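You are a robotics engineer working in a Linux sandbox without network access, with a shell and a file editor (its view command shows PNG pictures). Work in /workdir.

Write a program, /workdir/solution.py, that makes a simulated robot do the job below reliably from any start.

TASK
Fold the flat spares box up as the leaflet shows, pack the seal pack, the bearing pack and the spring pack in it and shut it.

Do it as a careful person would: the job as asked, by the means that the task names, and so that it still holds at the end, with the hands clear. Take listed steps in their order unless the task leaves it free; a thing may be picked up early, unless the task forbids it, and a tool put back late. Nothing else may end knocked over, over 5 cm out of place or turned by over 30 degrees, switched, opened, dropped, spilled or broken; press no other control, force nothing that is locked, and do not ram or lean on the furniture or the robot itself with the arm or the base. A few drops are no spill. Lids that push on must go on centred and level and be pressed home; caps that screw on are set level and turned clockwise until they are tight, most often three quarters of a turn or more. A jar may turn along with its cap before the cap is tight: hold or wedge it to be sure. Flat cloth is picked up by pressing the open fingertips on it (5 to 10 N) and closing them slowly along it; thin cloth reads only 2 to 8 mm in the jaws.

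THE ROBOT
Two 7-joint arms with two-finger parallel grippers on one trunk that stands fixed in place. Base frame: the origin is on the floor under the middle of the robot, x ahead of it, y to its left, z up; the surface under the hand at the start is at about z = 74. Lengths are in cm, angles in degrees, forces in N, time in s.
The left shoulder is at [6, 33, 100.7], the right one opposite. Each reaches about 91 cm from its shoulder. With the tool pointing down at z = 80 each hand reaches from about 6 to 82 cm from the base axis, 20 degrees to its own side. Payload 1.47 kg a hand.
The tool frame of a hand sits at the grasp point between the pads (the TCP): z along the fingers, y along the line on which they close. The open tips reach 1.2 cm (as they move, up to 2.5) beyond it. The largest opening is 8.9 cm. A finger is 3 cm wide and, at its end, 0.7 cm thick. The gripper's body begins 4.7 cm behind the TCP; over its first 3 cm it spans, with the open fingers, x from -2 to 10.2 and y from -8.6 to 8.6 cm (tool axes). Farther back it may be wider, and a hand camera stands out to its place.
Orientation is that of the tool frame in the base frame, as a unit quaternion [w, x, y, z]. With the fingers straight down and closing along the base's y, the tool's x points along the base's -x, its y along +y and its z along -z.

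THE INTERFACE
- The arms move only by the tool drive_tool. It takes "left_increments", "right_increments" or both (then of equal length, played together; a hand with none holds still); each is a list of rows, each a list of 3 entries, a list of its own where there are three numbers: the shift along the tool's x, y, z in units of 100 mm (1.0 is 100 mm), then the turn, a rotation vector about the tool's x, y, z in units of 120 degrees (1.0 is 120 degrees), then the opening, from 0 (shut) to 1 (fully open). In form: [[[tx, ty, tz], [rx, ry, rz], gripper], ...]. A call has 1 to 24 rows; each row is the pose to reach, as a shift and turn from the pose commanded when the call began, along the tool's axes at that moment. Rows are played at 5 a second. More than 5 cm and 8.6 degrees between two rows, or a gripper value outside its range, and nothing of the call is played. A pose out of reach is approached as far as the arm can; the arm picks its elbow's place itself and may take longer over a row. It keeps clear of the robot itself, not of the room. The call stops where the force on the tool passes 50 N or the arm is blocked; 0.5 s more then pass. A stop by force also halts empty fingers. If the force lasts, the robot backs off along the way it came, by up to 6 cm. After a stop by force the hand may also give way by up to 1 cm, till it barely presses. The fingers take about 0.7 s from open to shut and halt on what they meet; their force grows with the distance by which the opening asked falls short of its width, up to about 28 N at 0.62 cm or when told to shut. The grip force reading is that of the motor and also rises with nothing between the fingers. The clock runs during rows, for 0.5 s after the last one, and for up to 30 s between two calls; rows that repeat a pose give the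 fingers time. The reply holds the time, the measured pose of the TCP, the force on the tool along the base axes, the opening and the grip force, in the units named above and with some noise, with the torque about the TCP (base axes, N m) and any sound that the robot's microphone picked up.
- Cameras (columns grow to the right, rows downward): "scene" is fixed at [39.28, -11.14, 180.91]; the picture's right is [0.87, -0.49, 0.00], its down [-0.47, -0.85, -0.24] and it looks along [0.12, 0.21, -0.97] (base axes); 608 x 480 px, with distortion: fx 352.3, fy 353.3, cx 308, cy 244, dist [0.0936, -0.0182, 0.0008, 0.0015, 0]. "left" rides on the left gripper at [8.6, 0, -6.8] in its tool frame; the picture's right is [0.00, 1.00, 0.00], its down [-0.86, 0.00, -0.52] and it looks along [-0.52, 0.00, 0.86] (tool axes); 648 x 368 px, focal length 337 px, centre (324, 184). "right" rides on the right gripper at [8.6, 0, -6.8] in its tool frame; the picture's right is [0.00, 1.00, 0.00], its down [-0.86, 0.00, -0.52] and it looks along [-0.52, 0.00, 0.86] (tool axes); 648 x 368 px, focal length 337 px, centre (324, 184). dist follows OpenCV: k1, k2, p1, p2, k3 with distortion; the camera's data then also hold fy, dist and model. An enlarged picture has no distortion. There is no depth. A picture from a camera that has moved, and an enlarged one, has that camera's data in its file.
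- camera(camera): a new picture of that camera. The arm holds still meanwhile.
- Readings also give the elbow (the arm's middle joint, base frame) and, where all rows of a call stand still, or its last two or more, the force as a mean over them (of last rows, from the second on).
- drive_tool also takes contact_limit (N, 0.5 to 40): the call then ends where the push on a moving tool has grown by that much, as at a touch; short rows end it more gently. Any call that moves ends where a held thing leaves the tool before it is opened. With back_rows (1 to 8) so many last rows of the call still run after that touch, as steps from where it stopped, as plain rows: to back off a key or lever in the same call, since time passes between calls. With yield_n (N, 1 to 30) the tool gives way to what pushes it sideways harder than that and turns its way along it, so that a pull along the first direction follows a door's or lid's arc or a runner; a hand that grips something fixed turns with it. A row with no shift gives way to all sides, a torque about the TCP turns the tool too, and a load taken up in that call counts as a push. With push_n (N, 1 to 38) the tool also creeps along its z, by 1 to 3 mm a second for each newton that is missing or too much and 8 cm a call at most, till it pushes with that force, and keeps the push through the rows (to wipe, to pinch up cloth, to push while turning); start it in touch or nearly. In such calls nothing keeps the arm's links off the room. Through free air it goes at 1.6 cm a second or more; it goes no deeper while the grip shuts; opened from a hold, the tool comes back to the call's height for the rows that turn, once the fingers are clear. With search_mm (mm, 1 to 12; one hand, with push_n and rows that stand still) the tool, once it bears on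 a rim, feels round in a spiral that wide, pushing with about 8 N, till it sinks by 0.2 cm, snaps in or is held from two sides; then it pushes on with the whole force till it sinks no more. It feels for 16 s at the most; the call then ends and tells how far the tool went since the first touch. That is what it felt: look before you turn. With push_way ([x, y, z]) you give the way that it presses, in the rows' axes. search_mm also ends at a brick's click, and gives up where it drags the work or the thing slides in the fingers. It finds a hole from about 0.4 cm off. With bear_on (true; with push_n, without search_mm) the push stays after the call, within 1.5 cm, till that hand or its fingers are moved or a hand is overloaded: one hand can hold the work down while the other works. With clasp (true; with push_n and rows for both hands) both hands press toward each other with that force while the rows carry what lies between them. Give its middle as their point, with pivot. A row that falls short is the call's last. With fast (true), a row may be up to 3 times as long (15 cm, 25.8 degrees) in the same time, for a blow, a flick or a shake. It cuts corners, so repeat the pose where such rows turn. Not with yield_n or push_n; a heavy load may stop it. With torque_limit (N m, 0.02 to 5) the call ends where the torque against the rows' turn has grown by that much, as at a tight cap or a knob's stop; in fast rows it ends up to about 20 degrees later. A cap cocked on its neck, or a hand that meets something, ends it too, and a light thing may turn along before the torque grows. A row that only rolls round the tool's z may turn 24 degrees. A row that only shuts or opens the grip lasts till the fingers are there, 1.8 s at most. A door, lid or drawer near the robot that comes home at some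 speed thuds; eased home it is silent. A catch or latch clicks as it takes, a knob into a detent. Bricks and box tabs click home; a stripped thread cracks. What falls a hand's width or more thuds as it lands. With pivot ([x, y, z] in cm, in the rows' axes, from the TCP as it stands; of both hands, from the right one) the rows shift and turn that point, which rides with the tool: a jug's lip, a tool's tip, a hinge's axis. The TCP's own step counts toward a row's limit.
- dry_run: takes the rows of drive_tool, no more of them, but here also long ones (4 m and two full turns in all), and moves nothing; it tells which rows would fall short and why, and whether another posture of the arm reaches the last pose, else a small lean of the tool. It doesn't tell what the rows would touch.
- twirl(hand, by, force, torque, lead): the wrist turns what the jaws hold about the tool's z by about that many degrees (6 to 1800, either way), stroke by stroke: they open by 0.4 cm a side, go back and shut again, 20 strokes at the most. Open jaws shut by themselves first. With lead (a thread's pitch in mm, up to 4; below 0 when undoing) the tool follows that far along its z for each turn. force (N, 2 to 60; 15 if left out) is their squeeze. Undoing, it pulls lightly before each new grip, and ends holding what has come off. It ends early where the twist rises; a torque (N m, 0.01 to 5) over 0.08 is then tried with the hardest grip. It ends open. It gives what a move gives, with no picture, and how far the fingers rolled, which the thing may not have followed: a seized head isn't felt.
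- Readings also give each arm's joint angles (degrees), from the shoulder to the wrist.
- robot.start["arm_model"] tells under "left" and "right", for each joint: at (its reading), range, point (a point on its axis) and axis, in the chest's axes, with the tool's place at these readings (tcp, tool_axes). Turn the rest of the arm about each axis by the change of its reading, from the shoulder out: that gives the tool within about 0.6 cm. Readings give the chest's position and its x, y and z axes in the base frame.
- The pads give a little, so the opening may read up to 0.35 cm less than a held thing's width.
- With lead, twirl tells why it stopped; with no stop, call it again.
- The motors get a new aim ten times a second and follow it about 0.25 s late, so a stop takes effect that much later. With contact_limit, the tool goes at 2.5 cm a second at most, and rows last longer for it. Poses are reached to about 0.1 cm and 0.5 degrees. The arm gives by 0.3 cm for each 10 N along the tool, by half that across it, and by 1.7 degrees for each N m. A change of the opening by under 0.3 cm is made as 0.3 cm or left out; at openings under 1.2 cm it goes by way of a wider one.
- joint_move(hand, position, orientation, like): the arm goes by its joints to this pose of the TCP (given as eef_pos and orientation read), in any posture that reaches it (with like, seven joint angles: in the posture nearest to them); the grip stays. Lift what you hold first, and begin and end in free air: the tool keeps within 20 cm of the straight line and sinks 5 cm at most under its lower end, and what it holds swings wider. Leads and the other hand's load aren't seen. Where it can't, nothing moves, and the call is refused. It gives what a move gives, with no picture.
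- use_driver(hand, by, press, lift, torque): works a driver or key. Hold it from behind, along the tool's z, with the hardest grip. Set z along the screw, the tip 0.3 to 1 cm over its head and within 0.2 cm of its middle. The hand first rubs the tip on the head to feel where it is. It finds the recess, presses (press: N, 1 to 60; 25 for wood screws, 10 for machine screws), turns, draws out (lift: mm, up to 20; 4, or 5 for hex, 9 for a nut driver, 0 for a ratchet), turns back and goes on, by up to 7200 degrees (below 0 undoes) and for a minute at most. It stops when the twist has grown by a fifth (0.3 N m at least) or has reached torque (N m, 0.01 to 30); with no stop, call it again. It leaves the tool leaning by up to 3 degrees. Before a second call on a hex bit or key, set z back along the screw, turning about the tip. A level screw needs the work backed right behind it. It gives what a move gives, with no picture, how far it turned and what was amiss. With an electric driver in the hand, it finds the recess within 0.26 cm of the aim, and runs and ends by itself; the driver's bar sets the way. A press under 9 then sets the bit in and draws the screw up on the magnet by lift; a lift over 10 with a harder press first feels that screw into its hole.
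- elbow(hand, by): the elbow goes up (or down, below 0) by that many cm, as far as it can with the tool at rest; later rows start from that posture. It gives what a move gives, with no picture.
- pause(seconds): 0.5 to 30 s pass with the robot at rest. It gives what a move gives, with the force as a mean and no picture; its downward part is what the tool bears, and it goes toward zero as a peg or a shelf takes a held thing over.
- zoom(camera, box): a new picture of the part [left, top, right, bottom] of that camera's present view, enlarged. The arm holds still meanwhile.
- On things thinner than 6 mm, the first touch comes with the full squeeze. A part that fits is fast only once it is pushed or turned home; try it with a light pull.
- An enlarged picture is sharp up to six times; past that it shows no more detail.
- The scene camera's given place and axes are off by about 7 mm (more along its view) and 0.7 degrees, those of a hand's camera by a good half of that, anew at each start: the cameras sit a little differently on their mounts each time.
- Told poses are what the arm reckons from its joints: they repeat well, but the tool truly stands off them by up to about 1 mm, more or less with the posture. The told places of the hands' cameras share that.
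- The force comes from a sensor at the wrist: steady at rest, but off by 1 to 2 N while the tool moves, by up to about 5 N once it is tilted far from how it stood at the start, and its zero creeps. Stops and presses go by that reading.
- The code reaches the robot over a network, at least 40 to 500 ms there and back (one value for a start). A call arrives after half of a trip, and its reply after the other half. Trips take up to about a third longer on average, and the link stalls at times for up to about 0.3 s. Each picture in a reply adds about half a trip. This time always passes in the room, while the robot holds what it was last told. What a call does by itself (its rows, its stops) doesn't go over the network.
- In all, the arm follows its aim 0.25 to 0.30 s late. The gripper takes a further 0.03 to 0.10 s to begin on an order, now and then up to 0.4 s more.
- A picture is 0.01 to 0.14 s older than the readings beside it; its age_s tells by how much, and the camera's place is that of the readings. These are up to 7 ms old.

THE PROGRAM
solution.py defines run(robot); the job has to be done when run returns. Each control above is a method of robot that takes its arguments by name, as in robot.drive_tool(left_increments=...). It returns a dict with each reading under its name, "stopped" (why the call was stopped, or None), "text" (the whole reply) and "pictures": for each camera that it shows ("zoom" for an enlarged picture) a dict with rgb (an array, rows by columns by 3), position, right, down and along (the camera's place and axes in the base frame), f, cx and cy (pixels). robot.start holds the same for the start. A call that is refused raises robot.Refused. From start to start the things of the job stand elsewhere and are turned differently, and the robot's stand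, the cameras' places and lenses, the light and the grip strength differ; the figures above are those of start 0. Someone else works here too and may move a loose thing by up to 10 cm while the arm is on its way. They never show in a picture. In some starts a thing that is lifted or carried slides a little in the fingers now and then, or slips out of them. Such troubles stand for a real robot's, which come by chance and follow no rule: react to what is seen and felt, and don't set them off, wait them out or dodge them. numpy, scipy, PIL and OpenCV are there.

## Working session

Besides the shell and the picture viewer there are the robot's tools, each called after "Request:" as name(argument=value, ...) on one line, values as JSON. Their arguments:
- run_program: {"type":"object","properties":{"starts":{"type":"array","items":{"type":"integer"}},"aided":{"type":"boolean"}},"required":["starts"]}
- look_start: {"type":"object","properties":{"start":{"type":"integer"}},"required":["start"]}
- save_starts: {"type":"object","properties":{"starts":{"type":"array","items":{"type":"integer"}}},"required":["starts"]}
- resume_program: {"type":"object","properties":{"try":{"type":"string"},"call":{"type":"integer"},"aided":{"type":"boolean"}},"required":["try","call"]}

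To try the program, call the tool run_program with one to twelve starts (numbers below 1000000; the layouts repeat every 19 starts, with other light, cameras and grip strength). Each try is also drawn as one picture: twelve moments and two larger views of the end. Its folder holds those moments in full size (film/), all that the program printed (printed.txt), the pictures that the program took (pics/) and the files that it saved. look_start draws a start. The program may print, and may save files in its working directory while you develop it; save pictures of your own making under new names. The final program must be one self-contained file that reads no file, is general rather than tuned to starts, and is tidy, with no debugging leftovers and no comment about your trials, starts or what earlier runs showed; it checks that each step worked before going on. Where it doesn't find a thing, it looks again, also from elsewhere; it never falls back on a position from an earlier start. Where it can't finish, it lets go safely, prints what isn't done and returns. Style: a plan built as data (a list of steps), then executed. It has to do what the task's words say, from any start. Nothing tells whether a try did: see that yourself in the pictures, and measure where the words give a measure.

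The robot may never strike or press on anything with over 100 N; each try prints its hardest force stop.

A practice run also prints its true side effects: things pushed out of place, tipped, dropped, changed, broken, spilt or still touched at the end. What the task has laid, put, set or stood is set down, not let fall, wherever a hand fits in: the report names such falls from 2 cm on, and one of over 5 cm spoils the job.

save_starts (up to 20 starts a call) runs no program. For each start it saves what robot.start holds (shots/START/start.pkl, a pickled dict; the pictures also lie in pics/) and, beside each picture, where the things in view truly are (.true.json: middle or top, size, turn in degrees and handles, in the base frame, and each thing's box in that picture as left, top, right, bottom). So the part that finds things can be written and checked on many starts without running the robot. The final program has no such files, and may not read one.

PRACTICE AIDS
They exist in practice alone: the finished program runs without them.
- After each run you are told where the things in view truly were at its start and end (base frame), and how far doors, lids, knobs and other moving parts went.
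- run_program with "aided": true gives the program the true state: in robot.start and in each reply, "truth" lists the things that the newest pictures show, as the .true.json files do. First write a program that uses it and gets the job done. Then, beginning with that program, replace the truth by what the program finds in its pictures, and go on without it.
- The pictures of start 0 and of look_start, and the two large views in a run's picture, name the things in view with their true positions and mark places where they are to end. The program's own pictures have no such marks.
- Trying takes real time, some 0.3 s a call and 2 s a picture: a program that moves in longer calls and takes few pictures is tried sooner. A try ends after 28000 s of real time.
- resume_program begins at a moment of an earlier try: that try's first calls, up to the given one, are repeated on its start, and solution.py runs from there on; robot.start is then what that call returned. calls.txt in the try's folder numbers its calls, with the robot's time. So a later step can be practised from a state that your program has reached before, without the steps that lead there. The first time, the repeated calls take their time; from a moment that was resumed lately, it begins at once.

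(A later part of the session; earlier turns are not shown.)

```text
truly, parts that move: flat spares box lid flap turns from 90 (shut) to 0 (open) degrees: 0 at the start, 0 to 93.7 on the way, 54.7 at the end; flat spares box right lid wing turns from 90 (shut) to 0 (open) degrees: 0 at the start, -0.2 to 97.2 on the way, 56.8 at the end; flat spares box lid turns from 90 (shut) to 0 (open) degrees: -0 at the start, -0.1 to 26.6 on the way, 16.1 at the end; flat spares box right side turns from 90 (shut) to 0 (open) degrees: 0 at the start, 0 to 149.3 on the way, 89.9 at the end; flat spares box left lid wing turns from 90 (shut) to 0 (open) degrees: 0 at the start, 0 to 155.7 on the way, 92.5 at the end; flat spares box right front ear turns from 90 (shut) to 0 (open) degrees: -0 at the start, -39.3 to 154.2 on the way, 89.6 at the end; flat spares box right back ear turns from 90 (shut) to 0 (open) degrees: 0 at the start, -39.2 to 162 on the way, 96.2 at the end; flat spares box back wall turns from 90 (shut) to 0 (open) degrees: -0 at the start, -0.5 to 85.6 on the way, 41.9 at the end

start 22: the program ran to its end; ended at 838 s after 419 calls; force stops 0; side effects: none; picture: runs/068_start22/film.png
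truly, at the start (base frame, cm): flat spares box middle [60.0, -3.1, 74.1], turned -12.0 degrees; seal pack middle [62.6, 35.1, 74.9], turned -43.0 degrees; flat spares box inside top [60.0, -3.0, 74.3], turned -12.0 degrees; bearing pack middle [51.0, -28.3, 74.9], turned -31.0 degrees; spring pack middle [64.1, -31.3, 74.9], turned -89.0 degrees; flat spares box left lid wing middle [52.4, 16.3, 74.1], turned to 0.0 degrees (shut 90.0, open 0.0); flat spares box left back ear middle [49.5, 8.1, 74.1], turned to 0.0 degrees (shut 90.0, open 0.0); flat spares box left side middle [47.7, -0.5, 74.1], turned to 0.0 degrees (shut 90.0, open 0.0); flat spares box lid middle [63.6, 13.6, 74.1], turned to -0.0 degrees (shut 90.0, open 0.0); flat spares box back wall middle [61.8, 5.5, 74.1], turned to -0.0 degrees (shut 90.0, open 0.0); flat spares box left front ear middle [45.8, -9.3, 74.1], turned to -0.0 degrees (shut 90.0, open 0.0); flat spares box inner wall middle [57.0, -17.1, 74.1], turned to -0.0 degrees (shut 90.0, open 0.0); flat spares box lid flap middle [65.2, 21.3, 74.1], turned to 0.0 degrees (shut 90.0, open 0.0); flat spares box wall top middle [57.5, -14.4, 74.1], turned to -0.0 degrees (shut 90.0, open 0.0); flat spares box front wall middle [58.1, -11.8, 74.1], turned to -0.0 degrees (shut 90.0, open 0.0); flat spares box right lid wing middle [74.8, 11.5, 74.1], turned to 0.0 degrees (shut 90.0, open 0.0)
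truly, at the end (base frame, cm): flat spares box middle [53.1, -7.2, 74.1], turned 89.0 degrees; seal pack middle [53.1, -1.5, 75.2], turned -91.0 degrees; flat spares box inside top [52.9, -7.1, 74.3], turned 89.0 degrees; bearing pack middle [52.7, -6.2, 75.2], turned -91.0 degrees; spring pack middle [53.2, -13.1, 75.2], turned -91.0 degrees; flat spares box left lid wing middle [41.1, -17.6, 83.5], turned to 56.8 degrees (shut 90.0, open 0.0); flat spares box right lid wing middle [41.5, 3.8, 83.5], turned to 56.6 degrees (shut 90.0, open 0.0); flat spares box lid flap middle [38.0, -6.8, 89.4], turned to 55.0 degrees (shut 90.0, open 0.0); flat spares box lid middle [40.1, -6.9, 82.5], turned to 16.8 degrees (shut 90.0, open 0.0); flat spares box left side middle [52.8, -17.3, 76.6], turned to 89.5 degrees (shut 90.0, open 0.0); flat spares box left back ear middle [47.1, -14.5, 76.6], turned to 95.5 degrees (shut 90.0, open 0.0); flat spares box right side middle [53.3, 3.0, 76.6], turned to 90.1 degrees (shut 90.0, open 0.0); flat spares box right back ear middle [47.4, 0.4, 76.5], turned to 95.9 degrees (shut 90.0, open 0.0); flat spares box wall top middle [59.2, -7.3, 79.0], turned to 80.8 degrees (shut 90.0, open 0.0); flat spares box back wall middle [44.9, -7.0, 75.8], turned to 42.8 degrees (shut 90.0, open 0.0); flat spares box inner wall middle [58.8, -7.3, 76.7], turned to 98.2 degrees (shut 90.0, open 0.0)
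truly, parts that move: flat spares box left lid wing turns from 90 (shut) to 0 (open) degrees: 0 at the start, 0 to 97.3 on the way, 56.8 at the end; flat spares box left back ear turns from 90 (shut) to 0 (open) degrees: 0 at the start, -27.9 to 161.6 on the way, 95.5 at the end; flat spares box left side turns from 90 (shut) to 0 (open) degrees: 0 at the start, 0 to 146.5 on the way, 89.5 at the end; flat spares box lid turns from 90 (shut) to 0 (open) degrees: -0 at the start, -0.9 to 30.9 on the way, 16.8 at the end; flat spares box back wall turns from 90 (shut) to 0 (open) degrees: -0 at the start, -0.5 to 86.1 on the way, 42.8 at the end; flat spares box left front ear turns from 90 (shut) to 0 (open) degrees: -0 at the start, -27.9 to 151.6 on the way, 89.6 at the end; flat spares box inner wall turns from 90 (shut) to 0 (open) degrees: -0 at the start, -0 to 109.1 on the way, 98.2 at the end; flat spares box lid flap turns from 90 (shut) to 0 (open) degrees: 0 at the start, 0 to 94.2 on the way, 55 at the end

start 24: the program ran to its end; ended at 802 s after 389 calls; force stops 1, the hardest at 50 N; side effects: none; picture: runs/068_start24/film.png
truly, at the start (base frame, cm): flat spares box middle [57.4, -5.0, 74.1], turned 124.0 degrees; seal pack middle [46.1, 15.2, 74.9], turned -5.0 degrees; flat spares box inside top [57.3, -5.1, 74.3], turned 124.0 degrees; bearing pack middle [60.8, -35.2, 74.9], turned -108.0 degrees; spring pack middle [73.5, -37.0, 74.9], turned 8.0 degrees; flat spares box left lid wing middle [49.6, -24.3, 74.1], turned to 0.0 degrees (shut 90.0, open 0.0); flat spares box lid flap middle [36.9, -19.1, 74.1], turned to 0.0 degrees (shut 90.0, open 0.0); flat spares box lid middle [43.3, -14.7, 74.1], turned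 to -0.0 degrees (shut 90.0, open 0.0); flat spares box left back ear middle [57.3, -20.3, 74.1], turned to 0.0 degrees (shut 90.0, open 0.0); flat spares box back wall middle [50.2, -10.0, 74.1], turned to -0.0 degrees (shut 90.0, open 0.0); flat spares box right back ear middle [43.1, 0.4, 74.1], turned to 0.0 degrees (shut 90.0, open 0.0); flat spares box right side middle [50.3, 5.4, 74.1], turned to 0.0 degrees (shut 90.0, open 0.0); flat spares box left side middle [64.6, -15.3, 74.1], turned to 0.0 degrees (shut 90.0, open 0.0); flat spares box right lid wing middle [36.6, -5.4, 74.1], turned to 0.0 degrees (shut 90.0, open 0.0); flat spares box right front ear middle [57.8, 10.5, 74.1], turned to -0.0 degrees (shut 90.0, open 0.0); flat spares box left front ear middle [72.0, -10.2, 74.1], turned to -0.0 degrees (shut 90.0, open 0.0)
truly, at the end (base frame, cm): flat spares box middle [53.5, -7.3, 74.1], turned 92.0 degrees; seal pack middle [52.6, -1.6, 75.2], turned 91.0 degrees; flat spares box inside top [53.4, -7.3, 74.3], turned 92.0 degrees; bearing pack middle [53.3, -6.3, 75.2], turned -179.0 degrees; spring pack middle [53.5, -13.2, 75.2], turned 92.0 degrees; flat spares box left lid wing middle [42.2, -17.3, 83.5], turned to 93.2 degrees (shut 90.0, open 0.0); flat spares box right lid wing middle [41.4, 2.1, 83.5], turned to 85.1 degrees (shut 90.0, open 0.0); flat spares box lid flap middle [38.1, -7.9, 89.2], turned to 53.6 degrees (shut 90.0, open 0.0); flat spares box lid middle [40.4, -7.8, 82.3], turned to 18.0 degrees (shut 90.0, open 0.0); flat spares box left side middle [53.9, -17.4, 76.6], turned to 90.3 degrees (shut 90.0, open 0.0); flat spares box left back ear middle [48.0, -14.9, 76.5], turned to 94.5 degrees (shut 90.0, open 0.0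); flat spares box right side middle [53.1, 2.9, 76.6], turned to 89.4 degrees (shut 90.0, open 0.0); flat spares box right back ear middle [47.4, 0.0, 76.6], turned to 94.4 degrees (shut 90.0, open 0.0); flat spares box wall top middle [59.6, -7.0, 79.0], turned to 80.7 degrees (shut 90.0, open 0.0); flat spares box back wall middle [45.3, -7.6, 75.7], turned to 40.6 degrees (shut 90.0, open 0.0); flat spares box inner wall middle [59.3, -7.0, 76.7], turned to 98.3 degrees (shut 90.0, open 0.0)
truly, parts that move: flat spares box left lid wing turns from 90 (shut) to 0 (open) degrees: 0 at the start, -0.5 to 156.1 on the way, 93.2 at the end; flat spares box lid flap turns from 90 (shut) to 0 (open) degrees: 0 at the start, 0 to 92 on the way, 53.6 at the end; flat spares box lid turns from 90 (shut) to 0 (open) degrees: -0 at the start, -0.1 to 29.9 on the way, 18 at the end; flat spares box left back ear turns from 90 (shut) to 0 (open) degrees: 0 at the start, -27.7 to 160 on the way, 94.5 at the end; flat spares box back wall turns from 90 (shut) to 0 (open) degrees: -0 at the start, -0.5 to 82.5 on the way, 40.6 at the end; flat spares box right back ear turns from 90 (shut) to 0 (open) degrees: 0 at the start, -27.1 to 159.9 on the way, 94.4 at the end; flat spares box right side turns from 90 (shut) to 0 (open) degrees: 0 at the start, 0 to 145.8 on the way, 89.4 at the end; flat spares box left side turns from 90 (shut) to 0 (open) degrees: 0 at the start, 0 to 146 on the way, 90.3 at the end

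start 26: the program ran to its end; ended at 955 s after 447 calls; force stops 1, the hardest at 50 N; side effects: none; picture: runs/068_start26/film.png
truly, at the start (base frame, cm): flat spares box middle [47.3, 9.0, 74.1], turned -32.0 degrees; seal pack middle [47.8, 41.2, 74.9], turned -107.0 degrees; flat spares box inside top [47.4, 9.1, 74.3], turned -32.0 degrees; bearing pack middle [38.6, -17.7, 74.9], turned 56.0 degrees; spring pack middle [56.4, -21.1, 74.9], turned -33.0 degrees; flat spares box left lid wing middle [46.8, 29.8, 74.1], turned to 0.0 degrees (shut 90.0, open 0.0); flat spares box left back ear middle [41.3, 23.0, 74.1], turned to 0.0 degrees (shut 90.0, open 0.0); flat spares box lid middle [56.3, 23.5, 74.1], turned to -0.0 degrees (shut 90.0, open 0.0); flat spares box back wall middle [52.0, 16.5, 74.1], turned to -0.0 degrees (shut 90.0, open 0.0); flat spares box inner wall middle [39.8, -3.1, 74.1], turned to -0.0 degrees (shut 90.0, open 0.0); flat spares box left side middle [36.6, 15.6, 74.1], turned to 0.0 degrees (shut 90.0, open 0.0); flat spares box wall top middle [41.2, -0.9, 74.1], turned to -0.0 degrees (shut 90.0, open 0.0); flat spares box lid flap middle [60.5, 30.2, 74.1], turned to 0.0 degrees (shut 90.0, open 0.0); flat spares box front wall middle [42.6, 1.5, 74.1], turned to -0.0 degrees (shut 90.0, open 0.0); flat spares box right front ear middle [53.2, -5.3, 74.1], turned to -0.0 degrees (shut 90.0, open 0.0); flat spares box left front ear middle [31.9, 8.0, 74.1], turned to -0.0 degrees (shut 90.0, open 0.0)
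truly, at the end (base frame, cm): flat spares box middle [53.4, -7.1, 74.1], turned 96.0 degrees; seal pack middle [52.6, -1.4, 75.2], turned -85.0 degrees; flat spares box inside top [53.2, -7.1, 74.3], turned 96.0 degrees; bearing pack middle [53.1, -6.2, 75.2], turned 5.0 degrees; spring pack middle [54.1, -12.9, 75.2], turned -87.0 degrees; flat spares box left lid wing middle [42.9, -17.6, 83.7], turned to 96.7 degrees (shut 90.0, open 0.0); flat spares box right lid wing middle [40.7, 2.4, 83.5], turned to 56.9 degrees (shut 90.0, open 0.0); flat spares box lid flap middle [38.5, -8.5, 89.5], turned to 53.2 degrees (shut 90.0, open 0.0); flat spares box lid middle [40.6, -8.3, 82.6], turned to 18.1 degrees (shut 90.0, open 0.0); flat spares box right side middle [52.4, 3.0, 76.6], turned to 90.0 degrees (shut 90.0, open 0.0); flat spares box left side middle [54.4, -17.2, 76.6], turned to 89.8 degrees (shut 90.0, open 0.0); flat spares box left back ear middle [48.3, -15.1, 76.6], turned to 95.5 degrees (shut 90.0, open 0.0); flat spares box right back ear middle [46.9, -0.2, 76.5], turned to 95.3 degrees (shut 90.0, open 0.0); flat spares box wall top middle [59.5, -6.5, 79.0], turned to 80.6 degrees (shut 90.0, open 0.0); flat spares box back wall middle [45.2, -7.9, 75.8], turned to 42.6 degrees (shut 90.0, open 0.0); flat spares box inner wall middle [59.1, -6.5, 76.7], turned to 98.4 degrees (shut 90.0, open 0.0)
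truly, parts that move: flat spares box left lid wing turns from 90 (shut) to 0 (open) degrees: 0 at the start, 0 to 161.7 on the way, 96.7 at the end; flat spares box left back ear turns from 90 (shut) to 0 (open) degrees: 0 at the start, -47.5 to 161.7 on the way, 95.5 at the end; flat spares box lid turns from 90 (shut) to 0 (open) degrees: -0 at the start, -0 to 30.5 on the way, 18.1 at the end; flat spares box back wall turns from 90 (shut) to 0 (open) degrees: -0 at the start, -0.5 to 86.2 on the way, 42.6 at the end; flat spares box inner wall turns from 90 (shut) to 0 (open) degrees: -0 at the start, -0 to 108.7 on the way, 98.4 at the end; flat spares box left side turns from 90 (shut) to 0 (open) degrees: 0 at the start, 0 to 151.4 on the way, 89.8 at the end; flat spares box wall top turns from 90 (shut) to 0 (open) degrees: -0 at the start, -0 to 97.2 on the way, 80.6 at the end; flat spares box lid flap turns from 90 (shut) to 0 (open) degrees: 0 at the start, 0 to 91.3 on the way, 53.2 at the end

start 29: the program ran to its end; ended at 1224 s after 547 calls; force stops 0; side effects: none; picture: runs/068_start29/film.png
truly, at the start (base frame, cm): flat spares box middle [54.8, 12.9, 74.1], turned -119.0 degrees; seal pack middle [45.9, 37.0, 74.9], turned -168.0 degrees; flat spares box inside top [54.9, 12.8, 74.3], turned -119.0 degrees; bearing pack middle [37.6, 1.6, 74.9], turned 47.0 degrees; spring pack middle [66.6, -14.8, 74.9], turned 140.0 degrees; flat spares box right back ear middle [56.3, -2.3, 74.1], turned to 0.0 degrees (shut 90.0, open 0.0); flat spares box right side middle [48.6, 2.0, 74.1], turned to 0.0 degrees (shut 90.0, open 0.0); flat spares box right lid wing middle [64.3, -5.6, 74.1], turned to 0.0 degrees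 (shut 90.0, open 0.0); flat spares box right front ear middle [40.8, 6.4, 74.1], turned to -0.0 degrees (shut 90.0, open 0.0); flat spares box back wall middle [62.5, 8.6, 74.1], turned to -0.0 degrees (shut 90.0, open 0.0); flat spares box inner wall middle [42.4, 19.9, 74.1], turned to -0.0 degrees (shut 90.0, open 0.0); flat spares box lid middle [69.7, 4.5, 74.1], turned to -0.0 degrees (shut 90.0, open 0.0); flat spares box wall top middle [44.7, 18.6, 74.1], turned to -0.0 degrees (shut 90.0, open 0.0); flat spares box front wall middle [47.1, 17.3, 74.1], turned to -0.0 degrees (shut 90.0, open 0.0); flat spares box left front ear middle [53.2, 28.3, 74.1], turned to -0.0 degrees (shut 90.0, open 0.0); flat spares box lid flap middle [76.5, 0.6, 74.1], turned to 0.0 degrees (shut 90.0, open 0.0)
truly, at the end (base frame, cm): flat spares box middle [53.4, -5.9, 74.1], turned 92.0 degrees; seal pack middle [53.2, -0.3, 75.2], turned -87.0 degrees; flat spares box inside top [53.3, -6.0, 74.3], turned 92.0 degrees; bearing pack middle [52.9, -5.6, 75.2], turned -178.0 degrees; spring pack middle [54.1, -11.9, 75.2], turned 93.0 degrees; flat spares box left lid wing middle [42.1, -16.0, 83.5], turned to 92.5 degrees (shut 90.0, open 0.0); flat spares box right lid wing middle [41.4, 3.2, 83.5], turned to 93.6 degrees (shut 90.0, open 0.0); flat spares box lid flap middle [38.1, -6.5, 89.2], turned to 54.0 degrees (shut 90.0, open 0.0); flat spares box lid middle [40.4, -6.4, 82.4], turned to 17.9 degrees (shut 90.0, open 0.0); flat spares box left side middle [53.8, -16.0, 76.6], turned to 91.6 degrees (shut 90.0, open 0.0); flat spares box right side middle [53.1, 4.2, 76.6], turned to 89.8 degrees (shut 90.0, open 0.0); flat spares box left back ear middle [47.9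, -13.6, 76.5], turned to 94.4 degrees (shut 90.0, open 0.0); flat spares box right back ear middle [47.4, 1.3, 76.6], turned to 95.4 degrees (shut 90.0, open 0.0); flat spares box wall top middle [59.5, -5.7, 79.0], turned to 80.8 degrees (shut 90.0, open 0.0); flat spares box back wall middle [45.2, -6.3, 75.7], turned to 41.1 degrees (shut 90.0, open 0.0); flat spares box inner wall middle [59.2, -5.7, 76.7], turned to 98.2 degrees (shut 90.0, open 0.0)
truly, parts that move: flat spares box right back ear turns from 90 (shut) to 0 (open) degrees: 0 at the start, -45 to 161.1 on the way, 95.4 at the end; flat spares box right side turns from 90 (shut) to 0 (open) degrees: 0 at the start, 0 to 150.7 on the way, 89.8 at the end; flat spares box right lid wing turns from 90 (shut) to 0 (open) degrees: 0 at the start, 0 to 156.7 on the way, 93.6 at the end; flat spares box right front ear turns from 90 (shut) to 0 (open) degrees: -0 at the start, -45.1 to 152.4 on the way, 89.6 at the end; flat spares box back wall turns from 90 (shut) to 0 (open) degrees: -0 at the start, -0.5 to 85.7 on the way, 41.1 at the end; flat spares box inner wall turns from 90 (shut) to 0 (open) degrees: -0 at the start, -0 to 109.1 on the way, 98.2 at the end; flat spares box lid turns from 90 (shut) to 0 (open) degrees: -0 at the start, -0 to 28.9 on the way, 17.9 at the end; flat spares box wall top turns from 90 (shut) to 0 (open) degrees: -0 at the start, -0 to 97.3 on the way, 80.8 at the end

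start 33: the program ran to its end; ended at 975 s after 493 calls; force stops 3, the hardest at 66 N; side effects: spring pack was let fall 5 cm into its place; picture: runs/068_start33/film.png
truly, at the start (base frame, cm): flat spares box middle [63.3, 0.6, 74.1], turned -13.0 degrees; seal pack middle [64.6, 35.1, 74.9], turned 55.0 degrees; flat spares box inside top [63.3, 0.7, 74.3], turned -13.0 degrees; bearing pack middle [55.0, -24.2, 74.9], turned 179.0 degrees; spring pack middle [55.6, -35.5, 74.9], turned 21.0 degrees; flat spares box inner wall middle [60.0, -13.3, 74.1], turned to -0.0 degrees (shut 90.0, open 0.0); flat spares box wall top middle [60.6, -10.7, 74.1], turned to -0.0 degrees (shut 90.0, open 0.0); flat spares box left front ear middle [49.0, -5.3, 74.1], turned to -0.0 degrees (shut 90.0, open 0.0); flat spares box front wall middle [61.3, -8.0, 74.1], turned to -0.0 degrees (shut 90.0, open 0.0); flat spares box left side middle [51.0, 3.4, 74.1], turned to 0.0 degrees (shut 90.0, open 0.0); flat spares box left back ear middle [53.1, 12.0, 74.1], turned to 0.0 degrees (shut 90.0, open 0.0); flat spares box left lid wing middle [56.1, 20.1, 74.1], turned to 0.0 degrees (shut 90.0, open 0.0); flat spares box right front ear middle [73.5, -11.0, 74.1], turned to -0.0 degrees (shut 90.0, open 0.0); flat spares box back wall middle [65.3, 9.2, 74.1], turned to -0.0 degrees (shut 90.0, open 0.0); flat spares box lid middle [67.2, 17.2, 74.1], turned to -0.0 degrees (shut 90.0, open 0.0)
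truly, at the end (base frame, cm): flat spares box middle [57.2, -6.4, 74.1], turned 90.0 degrees; seal pack middle [56.7, -0.7, 75.2], turned 90.0 degrees; flat spares box inside top [57.1, -6.4, 74.3], turned 90.0 degrees; bearing pack middle [56.6, -5.5, 75.2], turned 90.0 degrees; spring pack middle [57.0, -12.1, 75.2], turned 93.0 degrees; flat spares box lid flap middle [46.2, -6.4, 90.8], turned to 51.7 degrees (shut 90.0, open 0.0); flat spares box right lid wing middle [47.9, 3.1, 84.2], turned to 95.4 degrees (shut 90.0, open 0.0); flat spares box left lid wing middle [47.4, -17.4, 84.1], turned to 45.1 degrees (shut 90.0, open 0.0); flat spares box lid middle [46.3, -6.4, 83.5], turned to 28.1 degrees (shut 90.0, open 0.0); flat spares box left side middle [57.2, -16.6, 76.6], turned to 88.9 degrees (shut 90.0, open 0.0); flat spares box right side middle [57.2, 3.7, 76.6], turned to 90.0 degrees (shut 90.0, open 0.0); flat spares box left back ear middle [51.4, -13.9, 76.6], turned to 94.5 degrees (shut 90.0, open 0.0); flat spares box right back ear middle [51.4, 1.0, 76.5], turned to 95.8 degrees (shut 90.0, open 0.0); flat spares box wall top middle [63.3, -6.4, 79.0], turned to 84.6 degrees (shut 90.0, open 0.0); flat spares box back wall middle [49.2, -6.4, 76.0], turned to 48.6 degrees (shut 90.0, open 0.0); flat spares box inner wall middle [62.9, -6.4, 76.7], turned to 94.5 degrees (shut 90.0, open 0.0)
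truly, parts that move: flat spares box inner wall turns from 90 (shut) to 0 (open) degrees: -0 at the start, -0 to 109.2 on the way, 94.5 at the end; flat spares box wall top turns from 90 (shut) to 0 (open) degrees: -0 at the start, -0 to 97.5 on the way, 84.6 at the end; flat spares box left front ear turns from 90 (shut) to 0 (open) degrees: -0 at the start, -27.9 to 149.3 on the way, 89.6 at the end; flat spares box front wall turns from 90 (shut) to 0 (open) degrees: -0 at the start, -0 to 90.9 on the way, 89.4 at the end; flat spares box left side turns from 90 (shut) to 0 (open) degrees: 0 at the start, 0 to 146.4 on the way, 88.9 at the end; flat spares box left back ear turns from 90 (shut) to 0 (open) degrees: 0 at the start, -27.9 to 159.1 on the way, 94.5 at the end; flat spares box left lid wing turns from 90 (shut) to 0 (open) degrees: 0 at the start, -0.4 to 96.7 on the way, 45.1 at the end; flat spares box right front ear turns from 90 (shut) to 0 (open) degrees: -0 at the start, -41 to 154.4 on the way, 89.6 at the end

start 34: the program ran to its end; ended at 939 s after 495 calls; force stops 0; side effects: none; picture: runs/068_start34/film.png
truly, at the start (base frame, cm): flat spares box middle [59.7, -4.9, 74.1], turned -143.0 degrees; seal pack middle [58.6, 27.8, 74.9], turned -174.0 degrees; flat spares box inside top [59.8, -5.0, 74.3], turned -143.0 degrees; bearing pack middle [55.4, -25.3, 74.9], turned 97.0 degrees; spring pack middle [46.9, -30.5, 74.9], turned -14.0 degrees; flat spares box right back ear middle [54.9, -19.4, 74.1], turned to 0.0 degrees (shut 90.0, open 0.0); flat spares box right lid wing middle [60.9, -25.7, 74.1], turned to 0.0 degrees (shut 90.0, open 0.0); flat spares box right side middle [49.6,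 -12.4, 74.1], turned to 0.0 degrees (shut 90.0, open 0.0); flat spares box right front ear middle [44.2, -5.2, 74.1], turned to -0.0 degrees (shut 90.0, open 0.0); flat spares box back wall middle [65.0, -12.0, 74.1], turned to -0.0 degrees (shut 90.0, open 0.0); flat spares box lid middle [69.9, -18.6, 74.1], turned to -0.0 degrees (shut 90.0, open 0.0); flat spares box inner wall middle [51.1, 6.5, 74.1], turned to -0.0 degrees (shut 90.0, open 0.0); flat spares box wall top middle [52.7, 4.4, 74.1], turned to -0.0 degrees (shut 90.0, open 0.0); flat spares box lid flap middle [74.6, -24.9, 74.1], turned to 0.0 degrees (shut 90.0, open 0.0); flat spares box front wall middle [54.4, 2.2, 74.1], turned to -0.0 degrees (shut 90.0, open 0.0); flat spares box left front ear middle [64.3, 9.8, 74.1], turned to -0.0 degrees (shut 90.0, open 0.0)
truly, at the end (base frame, cm): flat spares box middle [53.8, -13.0, 74.1], turned 90.0 degrees; seal pack middle [53.1, -0.3, 74.9], turned -90.0 degrees; flat spares box inside top [53.6, -13.0, 74.3], turned 90.0 degrees; flat spares box lid flap middle [37.8, -12.9, 88.8], turned to 53.6 degrees (shut 90.0, open 0.0); flat spares box left lid wing middle [41.6, -22.5, 83.3], turned to 95.4 degrees (shut 90.0, open 0.0); flat spares box right lid wing middle [41.8, -3.4, 83.3], turned to 95.3 degrees (shut 90.0, open 0.0); flat spares box lid middle [40.4, -12.9, 82.1], turned to 17.8 degrees (shut 90.0, open 0.0); flat spares box left back ear middle [47.9, -20.4, 76.5], turned to 93.6 degrees (shut 90.0, open 0.0); flat spares box left side middle [53.7, -23.1, 76.6], turned to 90.6 degrees (shut 90.0, open 0.0); flat spares box wall top middle [59.9, -13.1, 79.0], turned to 80.7 degrees (shut 90.0, open 0.0); flat spares box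 back wall middle [45.5, -13.0, 75.7], turned to 38.7 degrees (shut 90.0, open 0.0); flat spares box right side middle [53.9, -2.9, 76.6], turned to 90.0 degrees (shut 90.0, open 0.0); flat spares box inner wall middle [59.5, -13.0, 76.7], turned to 98.3 degrees (shut 90.0, open 0.0); flat spares box right back ear middle [48.0, -5.5, 76.5], turned to 94.4 degrees (shut 90.0, open 0.0); flat spares box front wall middle [60.2, -13.1, 76.6], turned to 89.5 degrees (shut 90.0, open 0.0)
truly, parts that move: flat spares box right back ear turns from 90 (shut) to 0 (open) degrees: 0 at the start, -25.4 to 160 on the way, 94.4 at the end; flat spares box right lid wing turns from 90 (shut) to 0 (open) degrees: 0 at the start, -0.1 to 159.7 on the way, 95.3 at the end; flat spares box right side turns from 90 (shut) to 0 (open) degrees: 0 at the start, 0 to 145.2 on the way, 90 at the end; flat spares box right front ear turns from 90 (shut) to 0 (open) degrees: -0 at the start, -25.4 to 149.6 on the way, 89.6 at the end; flat spares box back wall turns from 90 (shut) to 0 (open) degrees: -0 at the start, -0.5 to 83.3 on the way, 38.7 at the end; flat spares box lid turns from 90 (shut) to 0 (open) degrees: -0 at the start, -0.1 to 30.8 on the way, 17.8 at the end; flat spares box inner wall turns from 90 (shut) to 0 (open) degrees: -0 at the start, -0 to 108.9 on the way, 98.3 at the end; flat spares box wall top turns from 90 (shut) to 0 (open) degrees: -0 at the start, -0 to 97.7 on the way, 80.7 at the end

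start 37: the program ran to its end; ended at 793 s after 434 calls; force stops 0; side effects: none; picture: runs/068_start37/film.png
truly, at the start (base frame, cm): flat spares box middle [53.0, -3.6, 74.1], turned -157.0 degrees; seal pack middle [45.5, 19.9, 74.9], turned 44.0 degrees; flat spares box inside top [53.1, -3.8, 74.3], turned -157.0 degrees; bearing pack middle [58.3, -41.6, 74.9], turned 163.0 degrees; spring pack middle [81.3, -31.8, 74.9], turned 82.0 degrees; flat spares box inner wall middle [47.4, 9.5, 74.1], turned to -0.0 degrees (shut 90.0, open 0.0); flat spares box wall top middle [48.4, 7.0, 74.1], turned to -0.0 degrees (shut 90.0, open 0.0); flat spares box right lid wing middle [49.4, -24.2, 74.1], turned to 0.0 degrees (shut 90.0, open 0.0); flat spares box front wall middle [49.5, 4.5, 74.1], turned to -0.0 degrees (shut 90.0, open 0.0); flat spares box lid flap middle [63.0, -26.5, 74.1], turned to 0.0 degrees (shut 90.0, open 0.0); flat spares box right front ear middle [37.9, -0.4, 74.1], turned to -0.0 degrees (shut 90.0, open 0.0); flat spares box lid middle [59.8, -19.3, 74.1], turned to -0.0 degrees (shut 90.0, open 0.0); flat spares box right back ear middle [45.0, -16.7, 74.1], turned to 0.0 degrees (shut 90.0, open 0.0); flat spares box left front ear middle [61.0, 9.6, 74.1], turned to -0.0 degrees (shut 90.0, open 0.0); flat spares box back wall middle [56.5, -11.7, 74.1], turned to -0.0 degrees (shut 90.0, open 0.0); flat spares box right side middle [41.5, -8.6, 74.1], turned to 0.0 degrees (shut 90.0, open 0.0)
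truly, at the end (base frame, cm): flat spares box middle [55.3, -12.7, 74.1], turned 90.0 degrees; seal pack middle [53.5, -0.1, 74.9], turned 90.0 degrees; flat spares box inside top [55.2, -12.7, 74.3], turned 90.0 degrees; bearing pack middle [58.3, -41.6, 74.9], turned 163.0 degrees; spring pack middle [71.5, -33.1, 74.9], turned 81.0 degrees; flat spares box lid flap middle [39.5, -12.6, 88.9], turned to 54.0 degrees (shut 90.0, open 0.0); flat spares box left lid wing middle [43.3, -22.5, 83.4], turned to 86.2 degrees (shut 90.0, open 0.0); flat spares box right lid wing middle [43.1, -2.0, 83.2], turned to 56.8 degrees (shut 90.0, open 0.0); flat spares box lid middle [42.0, -12.6, 82.2], turned to 17.6 degrees (shut 90.0, open 0.0); flat spares box left back ear middle [49.4, -20.1, 76.5], turned to 93.9 degrees (shut 90.0, open 0.0); flat spares box left side middle [55.3, -22.8, 76.6], turned to 90.8 degrees (shut 90.0, open 0.0); flat spares box wall top middle [61.4, -12.7, 79.0], turned to 80.8 degrees (shut 90.0, open 0.0); flat spares box back wall middle [47.0, -12.7, 75.7], turned to 39.3 degrees (shut 90.0, open 0.0); flat spares box right side middle [55.4, -2.6, 76.6], turned to 90.3 degrees (shut 90.0, open 0.0); flat spares box right back ear middle [49.4, -5.2, 76.5], turned to 92.9 degrees (shut 90.0, open 0.0); flat spares box inner wall middle [61.0, -12.7, 76.7], turned to 98.2 degrees (shut 90.0, open 0.0)
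truly, parts that move: flat spares box inner wall turns from 90 (shut) to 0 (open) degrees: -0 at the start, -0 to 109 on the way, 98.2 at the end; flat spares box wall top turns from 90 (shut) to 0 (open) degrees: -0 at the start, -0 to 97.8 on the way, 80.8 at the end; flat spares box right lid wing turns from 90 (shut) to 0 (open) degrees: 0 at the start, 0 to 97.5 on the way, 56.8 at the end; flat spares box front wall turns from 90 (shut) to 0 (open) degrees: -0 at the start, -0 to 91.6 on the way, 89.5 at the end; flat spares box lid flap turns from 90 (shut) to 0 (open) degrees: 0 at the start, 0 to 92.9 on the way, 54 at the end; flat spares box right front ear turns from 90 (shut) to 0 (open) degrees: -0 at the start, -37.6 to 149.6 on the way, 89.6 at the end; flat spares box lid turns from 90 (shut) to 0 (open) degrees: -0 at the start, -0.1 to 31.8 on the way, 17.6 at the end; flat spares box right back ear turns from 90 (shut) to 0 (open) degrees: 0 at the start, -37.6 to 157.6 on the way, 92.9 at the end
```

```bash
cd /workdir/src; ./sm | cut -c1-1500
```

```text
== 068_start19 bias  <0 fbp> (56,10,247) <8 spa> ![11] pack spring pack False None   ![24] pack spring pack False None   ![37] pack spring pack False None   ![50] pack spring pack False None   !set the packs aside: the spring pack does not stay in one place   ![61] STOP stopped in row 24 (left hand): the arm was blocked (hand on the other arm); the commanded pose is now the measured one   !set the packs aside: stopped in row 24 (left hand): the arm was blocked (hand on the other arm); the commanded pose is now the measured one   ![64] pack spring pack False None   ![77] pack spring pack False None   ![90] pack spring pack False None   ![103] pack spring pack False None   !set the packs aside: the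 spring pack does not stay in one place   ![114] STOP stopped in row 24 (left hand): the arm was blocked (hand on the other arm); the commanded pose is now the measured one   !set the packs aside: stopped in row 24 (left hand): the arm was blocked (hand on the other arm); the commanded pose is now the measured one   ![117] pack spring pack False None   ![130] pack spring pack False None   ![143] pack spring pack False None   ![156] pack spring pack False None   !set the packs aside: the spring pack does not stay in one place   ![167] STOP stopped in row 24 (left hand): the arm was blocked (hand on the other arm); the commanded pose is now the measured one   !set the packs aside: stopped in row 24 (left hand): the arm was blocked (hand on the other arm); the commanded pose is now the m

== 068_start20 bias [ 0.15 -0.04  0.1 ] <0 fbp> (52,-21,267) ![8] pack bearing pack True [-0.47  1.53] <8 spa> <52 tfbltr> (46,-13,267) (44,-9,239) (45,-7,208) (46,-6,182) (47,-6,159) (48,-7,132) (50,-9,103) (51,-10,91) <116 ccofb> <129 lrs> rs 25(+1); <144 frsu> rs 87 rfe -12(+2) rbe -12(+2); <151 lls> ls 30(-1); <168 flsu> ls 87(+1) lfe -13 lbe -13(+2); <175 flfei> ls 81(+1) lfe 84(+2); <183 flbei> ls 78 lbe 96(+1); <191 slsu> ls 88(+1); <197 frfei> rs 79 rfe 82(+1); <212 frbei> rbe 94(+3); <220 srsu> rs 87(+1) rbe 94(+3); <226 ffwu> fw 46(+1) wt 1 ls 85(+4) rs 83(+1); <246 riwoe> fw 90 wt 78(-1) iw 101(-1) ls 90(-1) lfe 90 rs 90(-1) rfe 90; <259 pitis> ![263] heard: click, click <267 fbwlu> lid 19; <286 fwu> lw 47 rw 46; <295 flwi> [300 sh0.77/123 e[0.35, 0.02, 0.1]] bw 43(+4) lid 19(-4); lw 56(+35); <309 frwi> bw 44(+3); lw 56(+33) rw 96(-3); <323 ffi> lid 19(+3) f 53(-1) lw 56(+31); <335 psp> lid 19(+3) lw 56(+30); ![349] pack seal pack True [0.04 0.43] <349 pbp> lid 19(+3) lw 56(+28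); ![364] pack bearing pack True [0.05 0.32] <364 psp> ![367] pack spring pack True [-0.61 -0.28] lid 19(+3) lw 56(+26); ![378] pack spring pack False None   !pack the spring pack: it did not work   ![381] pack spring pack True [-0.54 -0.06]   ![383] STOP stopped in row 2 (right hand): the force on the tool changed by as much as was asked; the commanded pose now lies on the row's lin   !pack the spring pack: stopped in row 2 (right hand): the force on the tool changed by as much as was asked;

== 068_start21 bias [0.04 0.04 0.2 ] <0 fbp> (58,18,168) <8 spa> ![25] STOP stopped in row 1 (right hand): the force on the tool changed by as much as was asked; the commanded pose now lies on the row's lin <36 tfbltr> (54,4,171) (51,-4,173) (49,-6,152) (50,-7,125) (51,-9,96) (51,-10,90) <84 ccofb> <97 lrs> rs 32(+2); <112 frsu> rs 88 rfe -13(+1) rbe -13(+2); <119 lls> ls 0(+2); !lift the left side: it did not work ls 8; !lift the left side: it did not work ls 32(-1); <156 flsu> ls 89 lfe -19(+1) lbe -19(+3); <163 flfei> ls 81(+1) lfe 87(+3); <171 flbei> lfe 87(+3) lbe 97(+1); <179 slsu> ls 90 lfe 87(+3); <185 frfei> lfe 87(+3); lfe 87(+3) rs 80(+2) rfe 85(+2); <200 frbei> lfe 87(+3) rs 76(+3) rbe 96(+2); <208 srsu> lfe 87(+3) rs 88(+3); <214 ffwu> fw 46(-1) wt 1(+1); <234 riwoe> ![239] STOP stopped in row 8 (right hand): the held thing left the tool; the commanded pose is now the measured one fw 90 wt 77(+1) iw 102(-2) rfe 90; <248 pitis> ![252] heard: click, click wt 81 iw 98; <256 fbwlu> bw 44(+1) lid 16(-1); <275 fwu> lw 46 rw 46; <284 flwi> [289 sh0.62/109 e[0.17, 0.07, 0.4]] bw 42(+3); lw 57(+35); <299 frwi> lw 57(+35); lw 57(+34); lw 57(+32) rw 92(-1); <324 ffi> f 55(-1) lw 57(+31); <336 psp> lw 57(+30); <350 pbp> lw 57(+28); <365 psp> ![368] pack spring pack True [0.14 0.62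]   ![373] STOP stopped in row 6 (right hand): the force on the tool changed by as much as was asked; the commanded pose now lies on the row's lin lw 57(+27); ![379] pack spring pack False None   !p

== 068_start22 bias [-0.04 -0.05  0.  ] <0 fbp> (60,-3,348) <8 spa> <35 tfbltr> (54,-12,348) (54,-13,373) (54,-13,401) (55,-11,434) (56,-10,451) (52,-10,450) <83 ccofb> <96 lrs> rs 26(+2); <111 frsu> rs 87(+1) rfe -13(+1) rbe -13(+3); <118 lls> rbe -13(+3); ls 5(+2) rbe -13(+3); !lift the left side: it did not work ls 31 rbe -13(+3); <145 flsu> ls 89(+1) lfe -20(+1) lbe -20(+3) rbe -13(+3); <152 flfei> ls 82(+1) lfe 83(+3) rbe -13(+3); <160 flbei> ls 79(+1) lbe 96(+2) rbe -13(+3); <168 slsu> ls 90(+1) rbe -13(+3); <174 frfei> rbe -13(+3); rs 79 rfe 83(+2) rbe -13(+3); <189 frbei> rbe 96(+1); <197 srsu> rs 88(+1); <203 ffwu> fw 46(+4) wt 1(-2) iw 1(-4) ls 85(+6) rs 84(+3); <223 riwoe> fw 90(+1) wt 78 iw 101(-1) ls 90(-1) lfe 90 rs 90(-1) rfe 90; <237 pitis> ![241] heard: click, click wt 81; <245 fbwlu> lid 17; <264 fwu> lw 46 rw 47(-1); <273 flwi> [278 sh0.68/106 e[0.18, -0.03, 0.0]] bw 43(+5) lid 17(-4); lw 57(+35); <288 frwi> [293 sh0.70/124 e[-0.32, -0.04, 0.0]] bw 44(+5) lid 17(-5); lid 17(+3) lw 57(+30) rw 57(+35); <302 ffi> lid 17(+5) f 55(-3) lw 57(+30) rw 57(+34); <313 psp> lid 17(+6) lw 57(+29) rw 57(+33); <327 pbp> !pack the bearing pack: the fingers missed the bearing pack lid 17(+5) lw 57(+29) rw 57(+33); lid 17(+5) lw 57(+29) rw 57(+32); <355 psp> ![358] pack spring pack True [-0.63  0.02] lid 17(+5) lw 57(+29) rw 57(+31); ![369] pack spring pack False None   !pack the spring pack: it did not work   ![374] STOP stopped in row 2 (right hand): the force on the tool 

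== 068_start24 bias [-0.03  0.08 -0.1 ] <0 fbp> (57,-5,125) <8 spa> <14 tfbltr> (52,-7,126) (52,-9,96) (52,-10,90) <38 ccofb> <51 lrs> rs 26(+2); <66 frsu> rs 87(+1) rfe -13 rbe -13(+2); <73 lls> ls 22; <90 flsu> ![92] STOP stopped in row 8 (right hand): the force on the tool passed its limit at 50 N (the readings are from after the stop); the commande   !fold the left side up: stopped in row 8 (right hand): the force on the tool passed its limit at 50 N (the readings are from after the stop); the comma ls 31; ls 87(+1) lfe -13(+1) lbe -13(+2); <113 flfei> lbe -13(+4); ls 79(+1) lfe 84(+2); <136 flbei> lbe 95; <144 slsu> ls 88; <150 frfei> rs 78 rfe 82(+2); <165 frbei> rbe 95(+3); <173 srsu> rs 88; <179 ffwu> fw 46(-2) wt 1(+2) rs 84; <199 riwoe> fw 90 wt 78 iw 101(-1) lfe 90 rs 90 rfe 90; <213 pitis> ![217] heard: click, click <221 fbwlu> lid 18(-1); <240 fwu> lw 46 rw 46; <249 flwi> bw 41(+4) lid 18(-3); lw 85(+5); <263 frwi> lw 85(+3); lw 85(+4) rw 93; <277 ffi> f 54 lw 85(+4); <289 psp> lw 85(+5); <304 pbp> ![309] STOP stopped in row 1 (right hand): the force on the tool changed by as much as was asked; the commanded pose now lies on the row's lin   !pack the bearing pack: stopped in row 1 (right hand): the force on the tool changed by as much as was asked; the commanded pose now lies on the row's  lw 85(+6); ![325] STOP stopped in row 6 (right hand): the force on the tool changed by as much as was asked; the commanded pose now lies on the row's lin lw 85(+4); ![331] pack

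== 068_start26 bias [ 0.03 -0.08 -0.5 ] <0 fbp> (48,8,328) <8 spa> <35 tfbltr> (47,-8,330) (46,-13,331) (45,-14,712) (44,-15,1089) ![71] STOP stopped in row 3 (right hand): the force on the tool passed its limit at 50 N (the readings are from after the stop); the commande   !turn the flat box lid toward the robot: stopped in row 3 (right hand): the force on the tool passed its limit at 50 N (the readings are from after the (43,-14,1090) (48,-15,1090) (48,-14,1470) (48,-14,1853) (50,-11,1883) (51,-10,1889) <122 ccofb> <135 lrs> rs 26(+1); <150 frsu> rs 90(+1) rfe -25 rbe -25(+1); <157 lls> ls 6; !lift the left side: it did not work ls 32(-1); <184 flsu> ls 89(+1) lfe -19(+1) lbe -19(+1); <191 flfei> ls 80(+1) lfe 82(+2); <199 flbei> lbe 96(+2); <207 slsu> ls 90; <213 frfei> rs 82(+3) rfe 85; <228 frbei> rbe 96(+3); <236 srsu> rs 90(+3) rbe 96(+3); <242 ffwu> rbe 96(+3); fw 46(+2) wt 1(-1) iw 1(-3) ls 85(+5) rbe 96(+3); <262 riwoe> ![268] STOP stopped in row 3 (right hand): the held thing left the tool; the commanded pose is now the measured one fw 90 wt 78(-1) iw 101(-1) ls 90 lfe 90 rfe 90 rbe 96(+3); <276 pitis> ![280] heard: click, click rbe 96(+3); <284 fbwlu> rbe 96(+3); lid 18 rbe 96(+3); <303 fwu> lw 47 rw 46 rbe 96(+3); <312 flwi> [317 sh0.59/100 e[0.27, -0.1, -0.7]] bw 44(+4) lid 19(-4) rbe 96(+3); lw 57(+35) rbe 96(+3); <327 frwi> bw 45(+3) lid 18(-4) rbe 96(+3); lw 57(+33) rw 97(-3) rbe 96(+3); <341 ffi> f 53 lw 57(+32) rbe 96(+4); <353 psp> ![361] STOP stopped in r

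== 068_start29 bias [0.06 0.04 0.3 ] <0 fbp> (55,12,241) <8 spa> ![17] STOP stopped in row 1 (left hand): the force on the tool changed by as much as was asked; the commanded pose now lies on the row's line <38 tfbltr> (50,-0,244) (46,-7,246) (47,-7,219) (47,-6,194) (46,-5,176) (49,-6,152) (49,-7,127) (51,-9,97) (51,-10,90) <110 ccofb> <123 lrs> rs 27(+2); <138 frsu> rs 90(+1) rfe -24 rbe -24(+2); <145 lls> ls 6; !lift the left side: it did not work ls 32; <172 flsu> ls 90 lfe -23(+1) lbe -23(+3); <179 flfei> ls 82(+1) lfe 85(+4); <187 flbei> lfe 85(+4) lbe 96; <195 slsu> ls 91 lfe 85(+4); <201 frfei> lfe 85(+4); lfe 85(+4) rs 81(+3) rfe 84(+2); <216 frbei> lfe 85(+4) rfe 84(+4) rbe 95(+1); <224 srsu> lfe 85(+4) rs 89(+1) rfe 84(+4); <230 ffwu> lfe 85(+4) rfe 84(+4); fw 46(-2) wt 1(+8) iw 1(-3) ls 88(+3) rfe 85(+4); <250 riwoe> ![255] STOP stopped in row 8 (right hand): the held thing left the tool; the commanded pose is now the measured one fw 90(+1) wt 78 iw 101(-1) lfe 90 rfe 90; <263 pitis> ![267] heard: click, click <271 fbwlu> lid 18; <290 fwu> lw 47 rw 47; <299 flwi> bw 44(-2); lw 94(+3); <313 frwi> lw 94(+5) rw 93(+4); <327 ffi> f 54(-1) lw 94(+6) rw 92(+4); <339 psp> lw 94(+6) rw 92(+4); ![354] pack seal pack False None   !pack the seal pack: it did not work   ![358] pack seal pack True [-0.44  0.18]   ![360] STOP stopped in row 2 (right hand): the force on the tool changed by as much as was asked; the commanded pose now lies on the row's lin   !pack the seal pack: s

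== 068_start33 bias [-0.06  0.07  0.1 ] <0 fbp> (63,1,349) <8 spa> <36 tfbltr> (56,-13,348) (56,-14,732) [52 sh0.16/82 0.49/241 e[0.04, 0.26, 1.5]] (56,-13,1117) (58,-12,1148) (60,-10,1168) (52,-10,1170) <84 ccofb> <97 lrs> rs 26(+2); <112 frsu> rs 87(+1) rfe -13 rbe -13(+2); <119 lls> ls 5(+1); !lift the left side: it did not work ls 32; <146 flsu> ls 89(+1) lfe -20 lbe -20(+2); <153 flfei> ls 82(+1) lfe 86(+3) lbe -20(+3); <161 flbei> ls 79(+1) lfe 86(+3) lbe 96(+1); <169 slsu> ls 90(+1); <175 frfei> rbe -13(+4); rs 78 rfe 81(+3) rbe -13(+3); <190 frbei> rbe 94(+2); <198 srsu> rs 88(+1); <204 ffwu> rs 88(+3); fw 46(+3) wt 1 ls 88(+3) rs 83(+3); <224 riwoe> fw 90(+1) wt 77 iw 102(-2) lfe 90 rs 90 rfe 90; <238 pitis> ![242] heard: click, click wt 80; <246 fbwlu> lid 19(+1); <265 fwu> lw 46(+1) rw 46(-1); <274 flwi> [279 sh0.63/103 e[0.11, 0.1, 0.3]] bw 41(+5) lid 19(-5); lw 96(+3); <288 frwi> lw 95(+3) rw 56(+36); <302 ffi> ![307] STOP left hand out of reach, approached as far as the arm can: row 3 (row 3: joint 3 at its end (1 is at the shoulder); short by 0.3 cm f 54(-1) rw 56(+35); <314 psp> rw 56(+34); <328 pbp> ![336] STOP stopped in row 6 (right hand): the force on the tool changed by as much as was asked; the commanded pose now lies on the row's lin rw 56(+33); <342 psp> ![345] pack spring pack True [-0.21  0.45]   ![350] STOP stopped in row 6 (right hand): the force on the tool changed by as much as was asked; the commanded pose now lies on the row's lin rw 56(+32); !

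== 068_start34 bias [ 0.02  0.02 -0.3 ] <0 fbp> (60,-5,217) <8 spa> ![18] STOP stopped in row 1 (right hand): the force on the tool changed by as much as was asked; the commanded pose now lies on the row's lin <38 tfbltr> (51,-7,214) (46,-7,214) (45,-6,191) (46,-5,168) (46,-6,146) (49,-7,117) (50,-9,92) (51,-10,90) <102 ccofb> <115 lrs> rs 24(+2); <130 frsu> rs 87 rfe -12(+2) rbe -12(+2); <137 lls> ls 24; <154 flsu> ls 86 lfe -12(+1) lbe -12(+3); <161 flfei> ls 80(+1) lfe 83(+3); <169 flbei> lbe 95(+1); <177 slsu> ls 87(+1); <183 frfei> rs 79 rfe 83(+3) rbe -11(+3); <198 frbei> rbe 94(+2); <206 srsu> rs 87; <212 ffwu> fw 46(-1) wt 1(+1) ls 84(+4); <232 riwoe> fw 90 wt 78 iw 101(-1) ls 90 lfe 90 rfe 90; <246 pitis> ![250] heard: click, click <254 fbwlu> lid 19(+1) rs 92(-2); <273 fwu> lw 46 rw 46; <282 flwi> [287 sh0.68/122 e[0.23, 0.06, 0.1]] bw 41(+3); lw 96(+2); <296 frwi> lw 95(+4) rw 96(-1); <310 ffi> f 54 lw 95(+5); <322 psp> ![331] STOP stopped in row 3 (left hand): the force on the tool changed by as much as was asked; the commanded pose now lies on the row's line   !pack the seal pack: stopped in row 3 (left hand): the force on the tool changed by as much as was asked; the commanded pose now lies on the row's line bw 40(+4) lid 18(-3) rw 96(+3); ![351] pack seal pack False None   ![361] pack seal pack False None   ![367] pack seal pack False None rw 96(+3); ![387] pack seal pack False None   !pack the seal pack: it did not work bw 40(+3) rw 96(+4); ![401] pack seal pa

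== 068_start37 bias [-0.06  0.06 -0.3 ] <0 fbp> (53,-4,203) <8 spa> <26 tfbltr> (48,-6,202) (47,-6,179) (47,-6,159) (49,-7,131) (51,-9,98) (52,-10,89) <74 ccofb> <87 lrs> rs 23(+2); <102 frsu> rs 86 rfe -9(+1) rbe -9(+3); <109 lls> ls 24; <126 flsu> ls 89(+1) lfe -18 lbe -18(+2); <133 flfei> ls 80 lfe 81(+3) lbe -18(+3); <141 flbei> lbe 94; <149 slsu> ls 89(+1); <155 frfei> rs 76(+1) rfe 83(+2); <170 frbei> rbe 94(+2); <178 srsu> rs 86(+1); <184 ffwu> fw 46(-2) wt 1(+2) ls 84(+6); <204 riwoe> fw 90 wt 77 iw 102(-2) ls 90(-1) lfe 90 rfe 90; <218 pitis> ![222] heard: click, click wt 81 iw 98; <226 fbwlu> rs 90; lid 19(+1); <245 fwu> lw 46 rw 46; <254 flwi> [259 sh0.61/97 e[0.08, 0.07, -0.5]] bw 43(+4) lid 19(-4); lw 57(+35); <268 frwi> lw 57(+34); lw 57(+33) rw 86(+6); <282 ffi> f 54(-2) lw 57(+32) rw 86(+5); <293 psp> ![301] STOP stopped in row 3 (left hand): the force on the tool changed by as much as was asked; the commanded pose now lies on the row's line   !pack the seal pack: stopped in row 3 (left hand): the force on the tool changed by as much as was asked; the commanded pose now lies on the row's line lid 18(-3) lw 57(+31) rw 86(+5); rw 86(+5); ![320] pack seal pack False None lw 57(+30) rw 86(+5); !pack the seal pack: it did not work bw 40(-3) lid 18(+5) rw 86(+5); ![356] pack seal pack False None   ![365] pack seal pack False None   ![371] pack seal pack False None   ![377] pack seal pack False None   !pack the seal pack: the seal pack is not to be seen lid 18(+5) lw
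```

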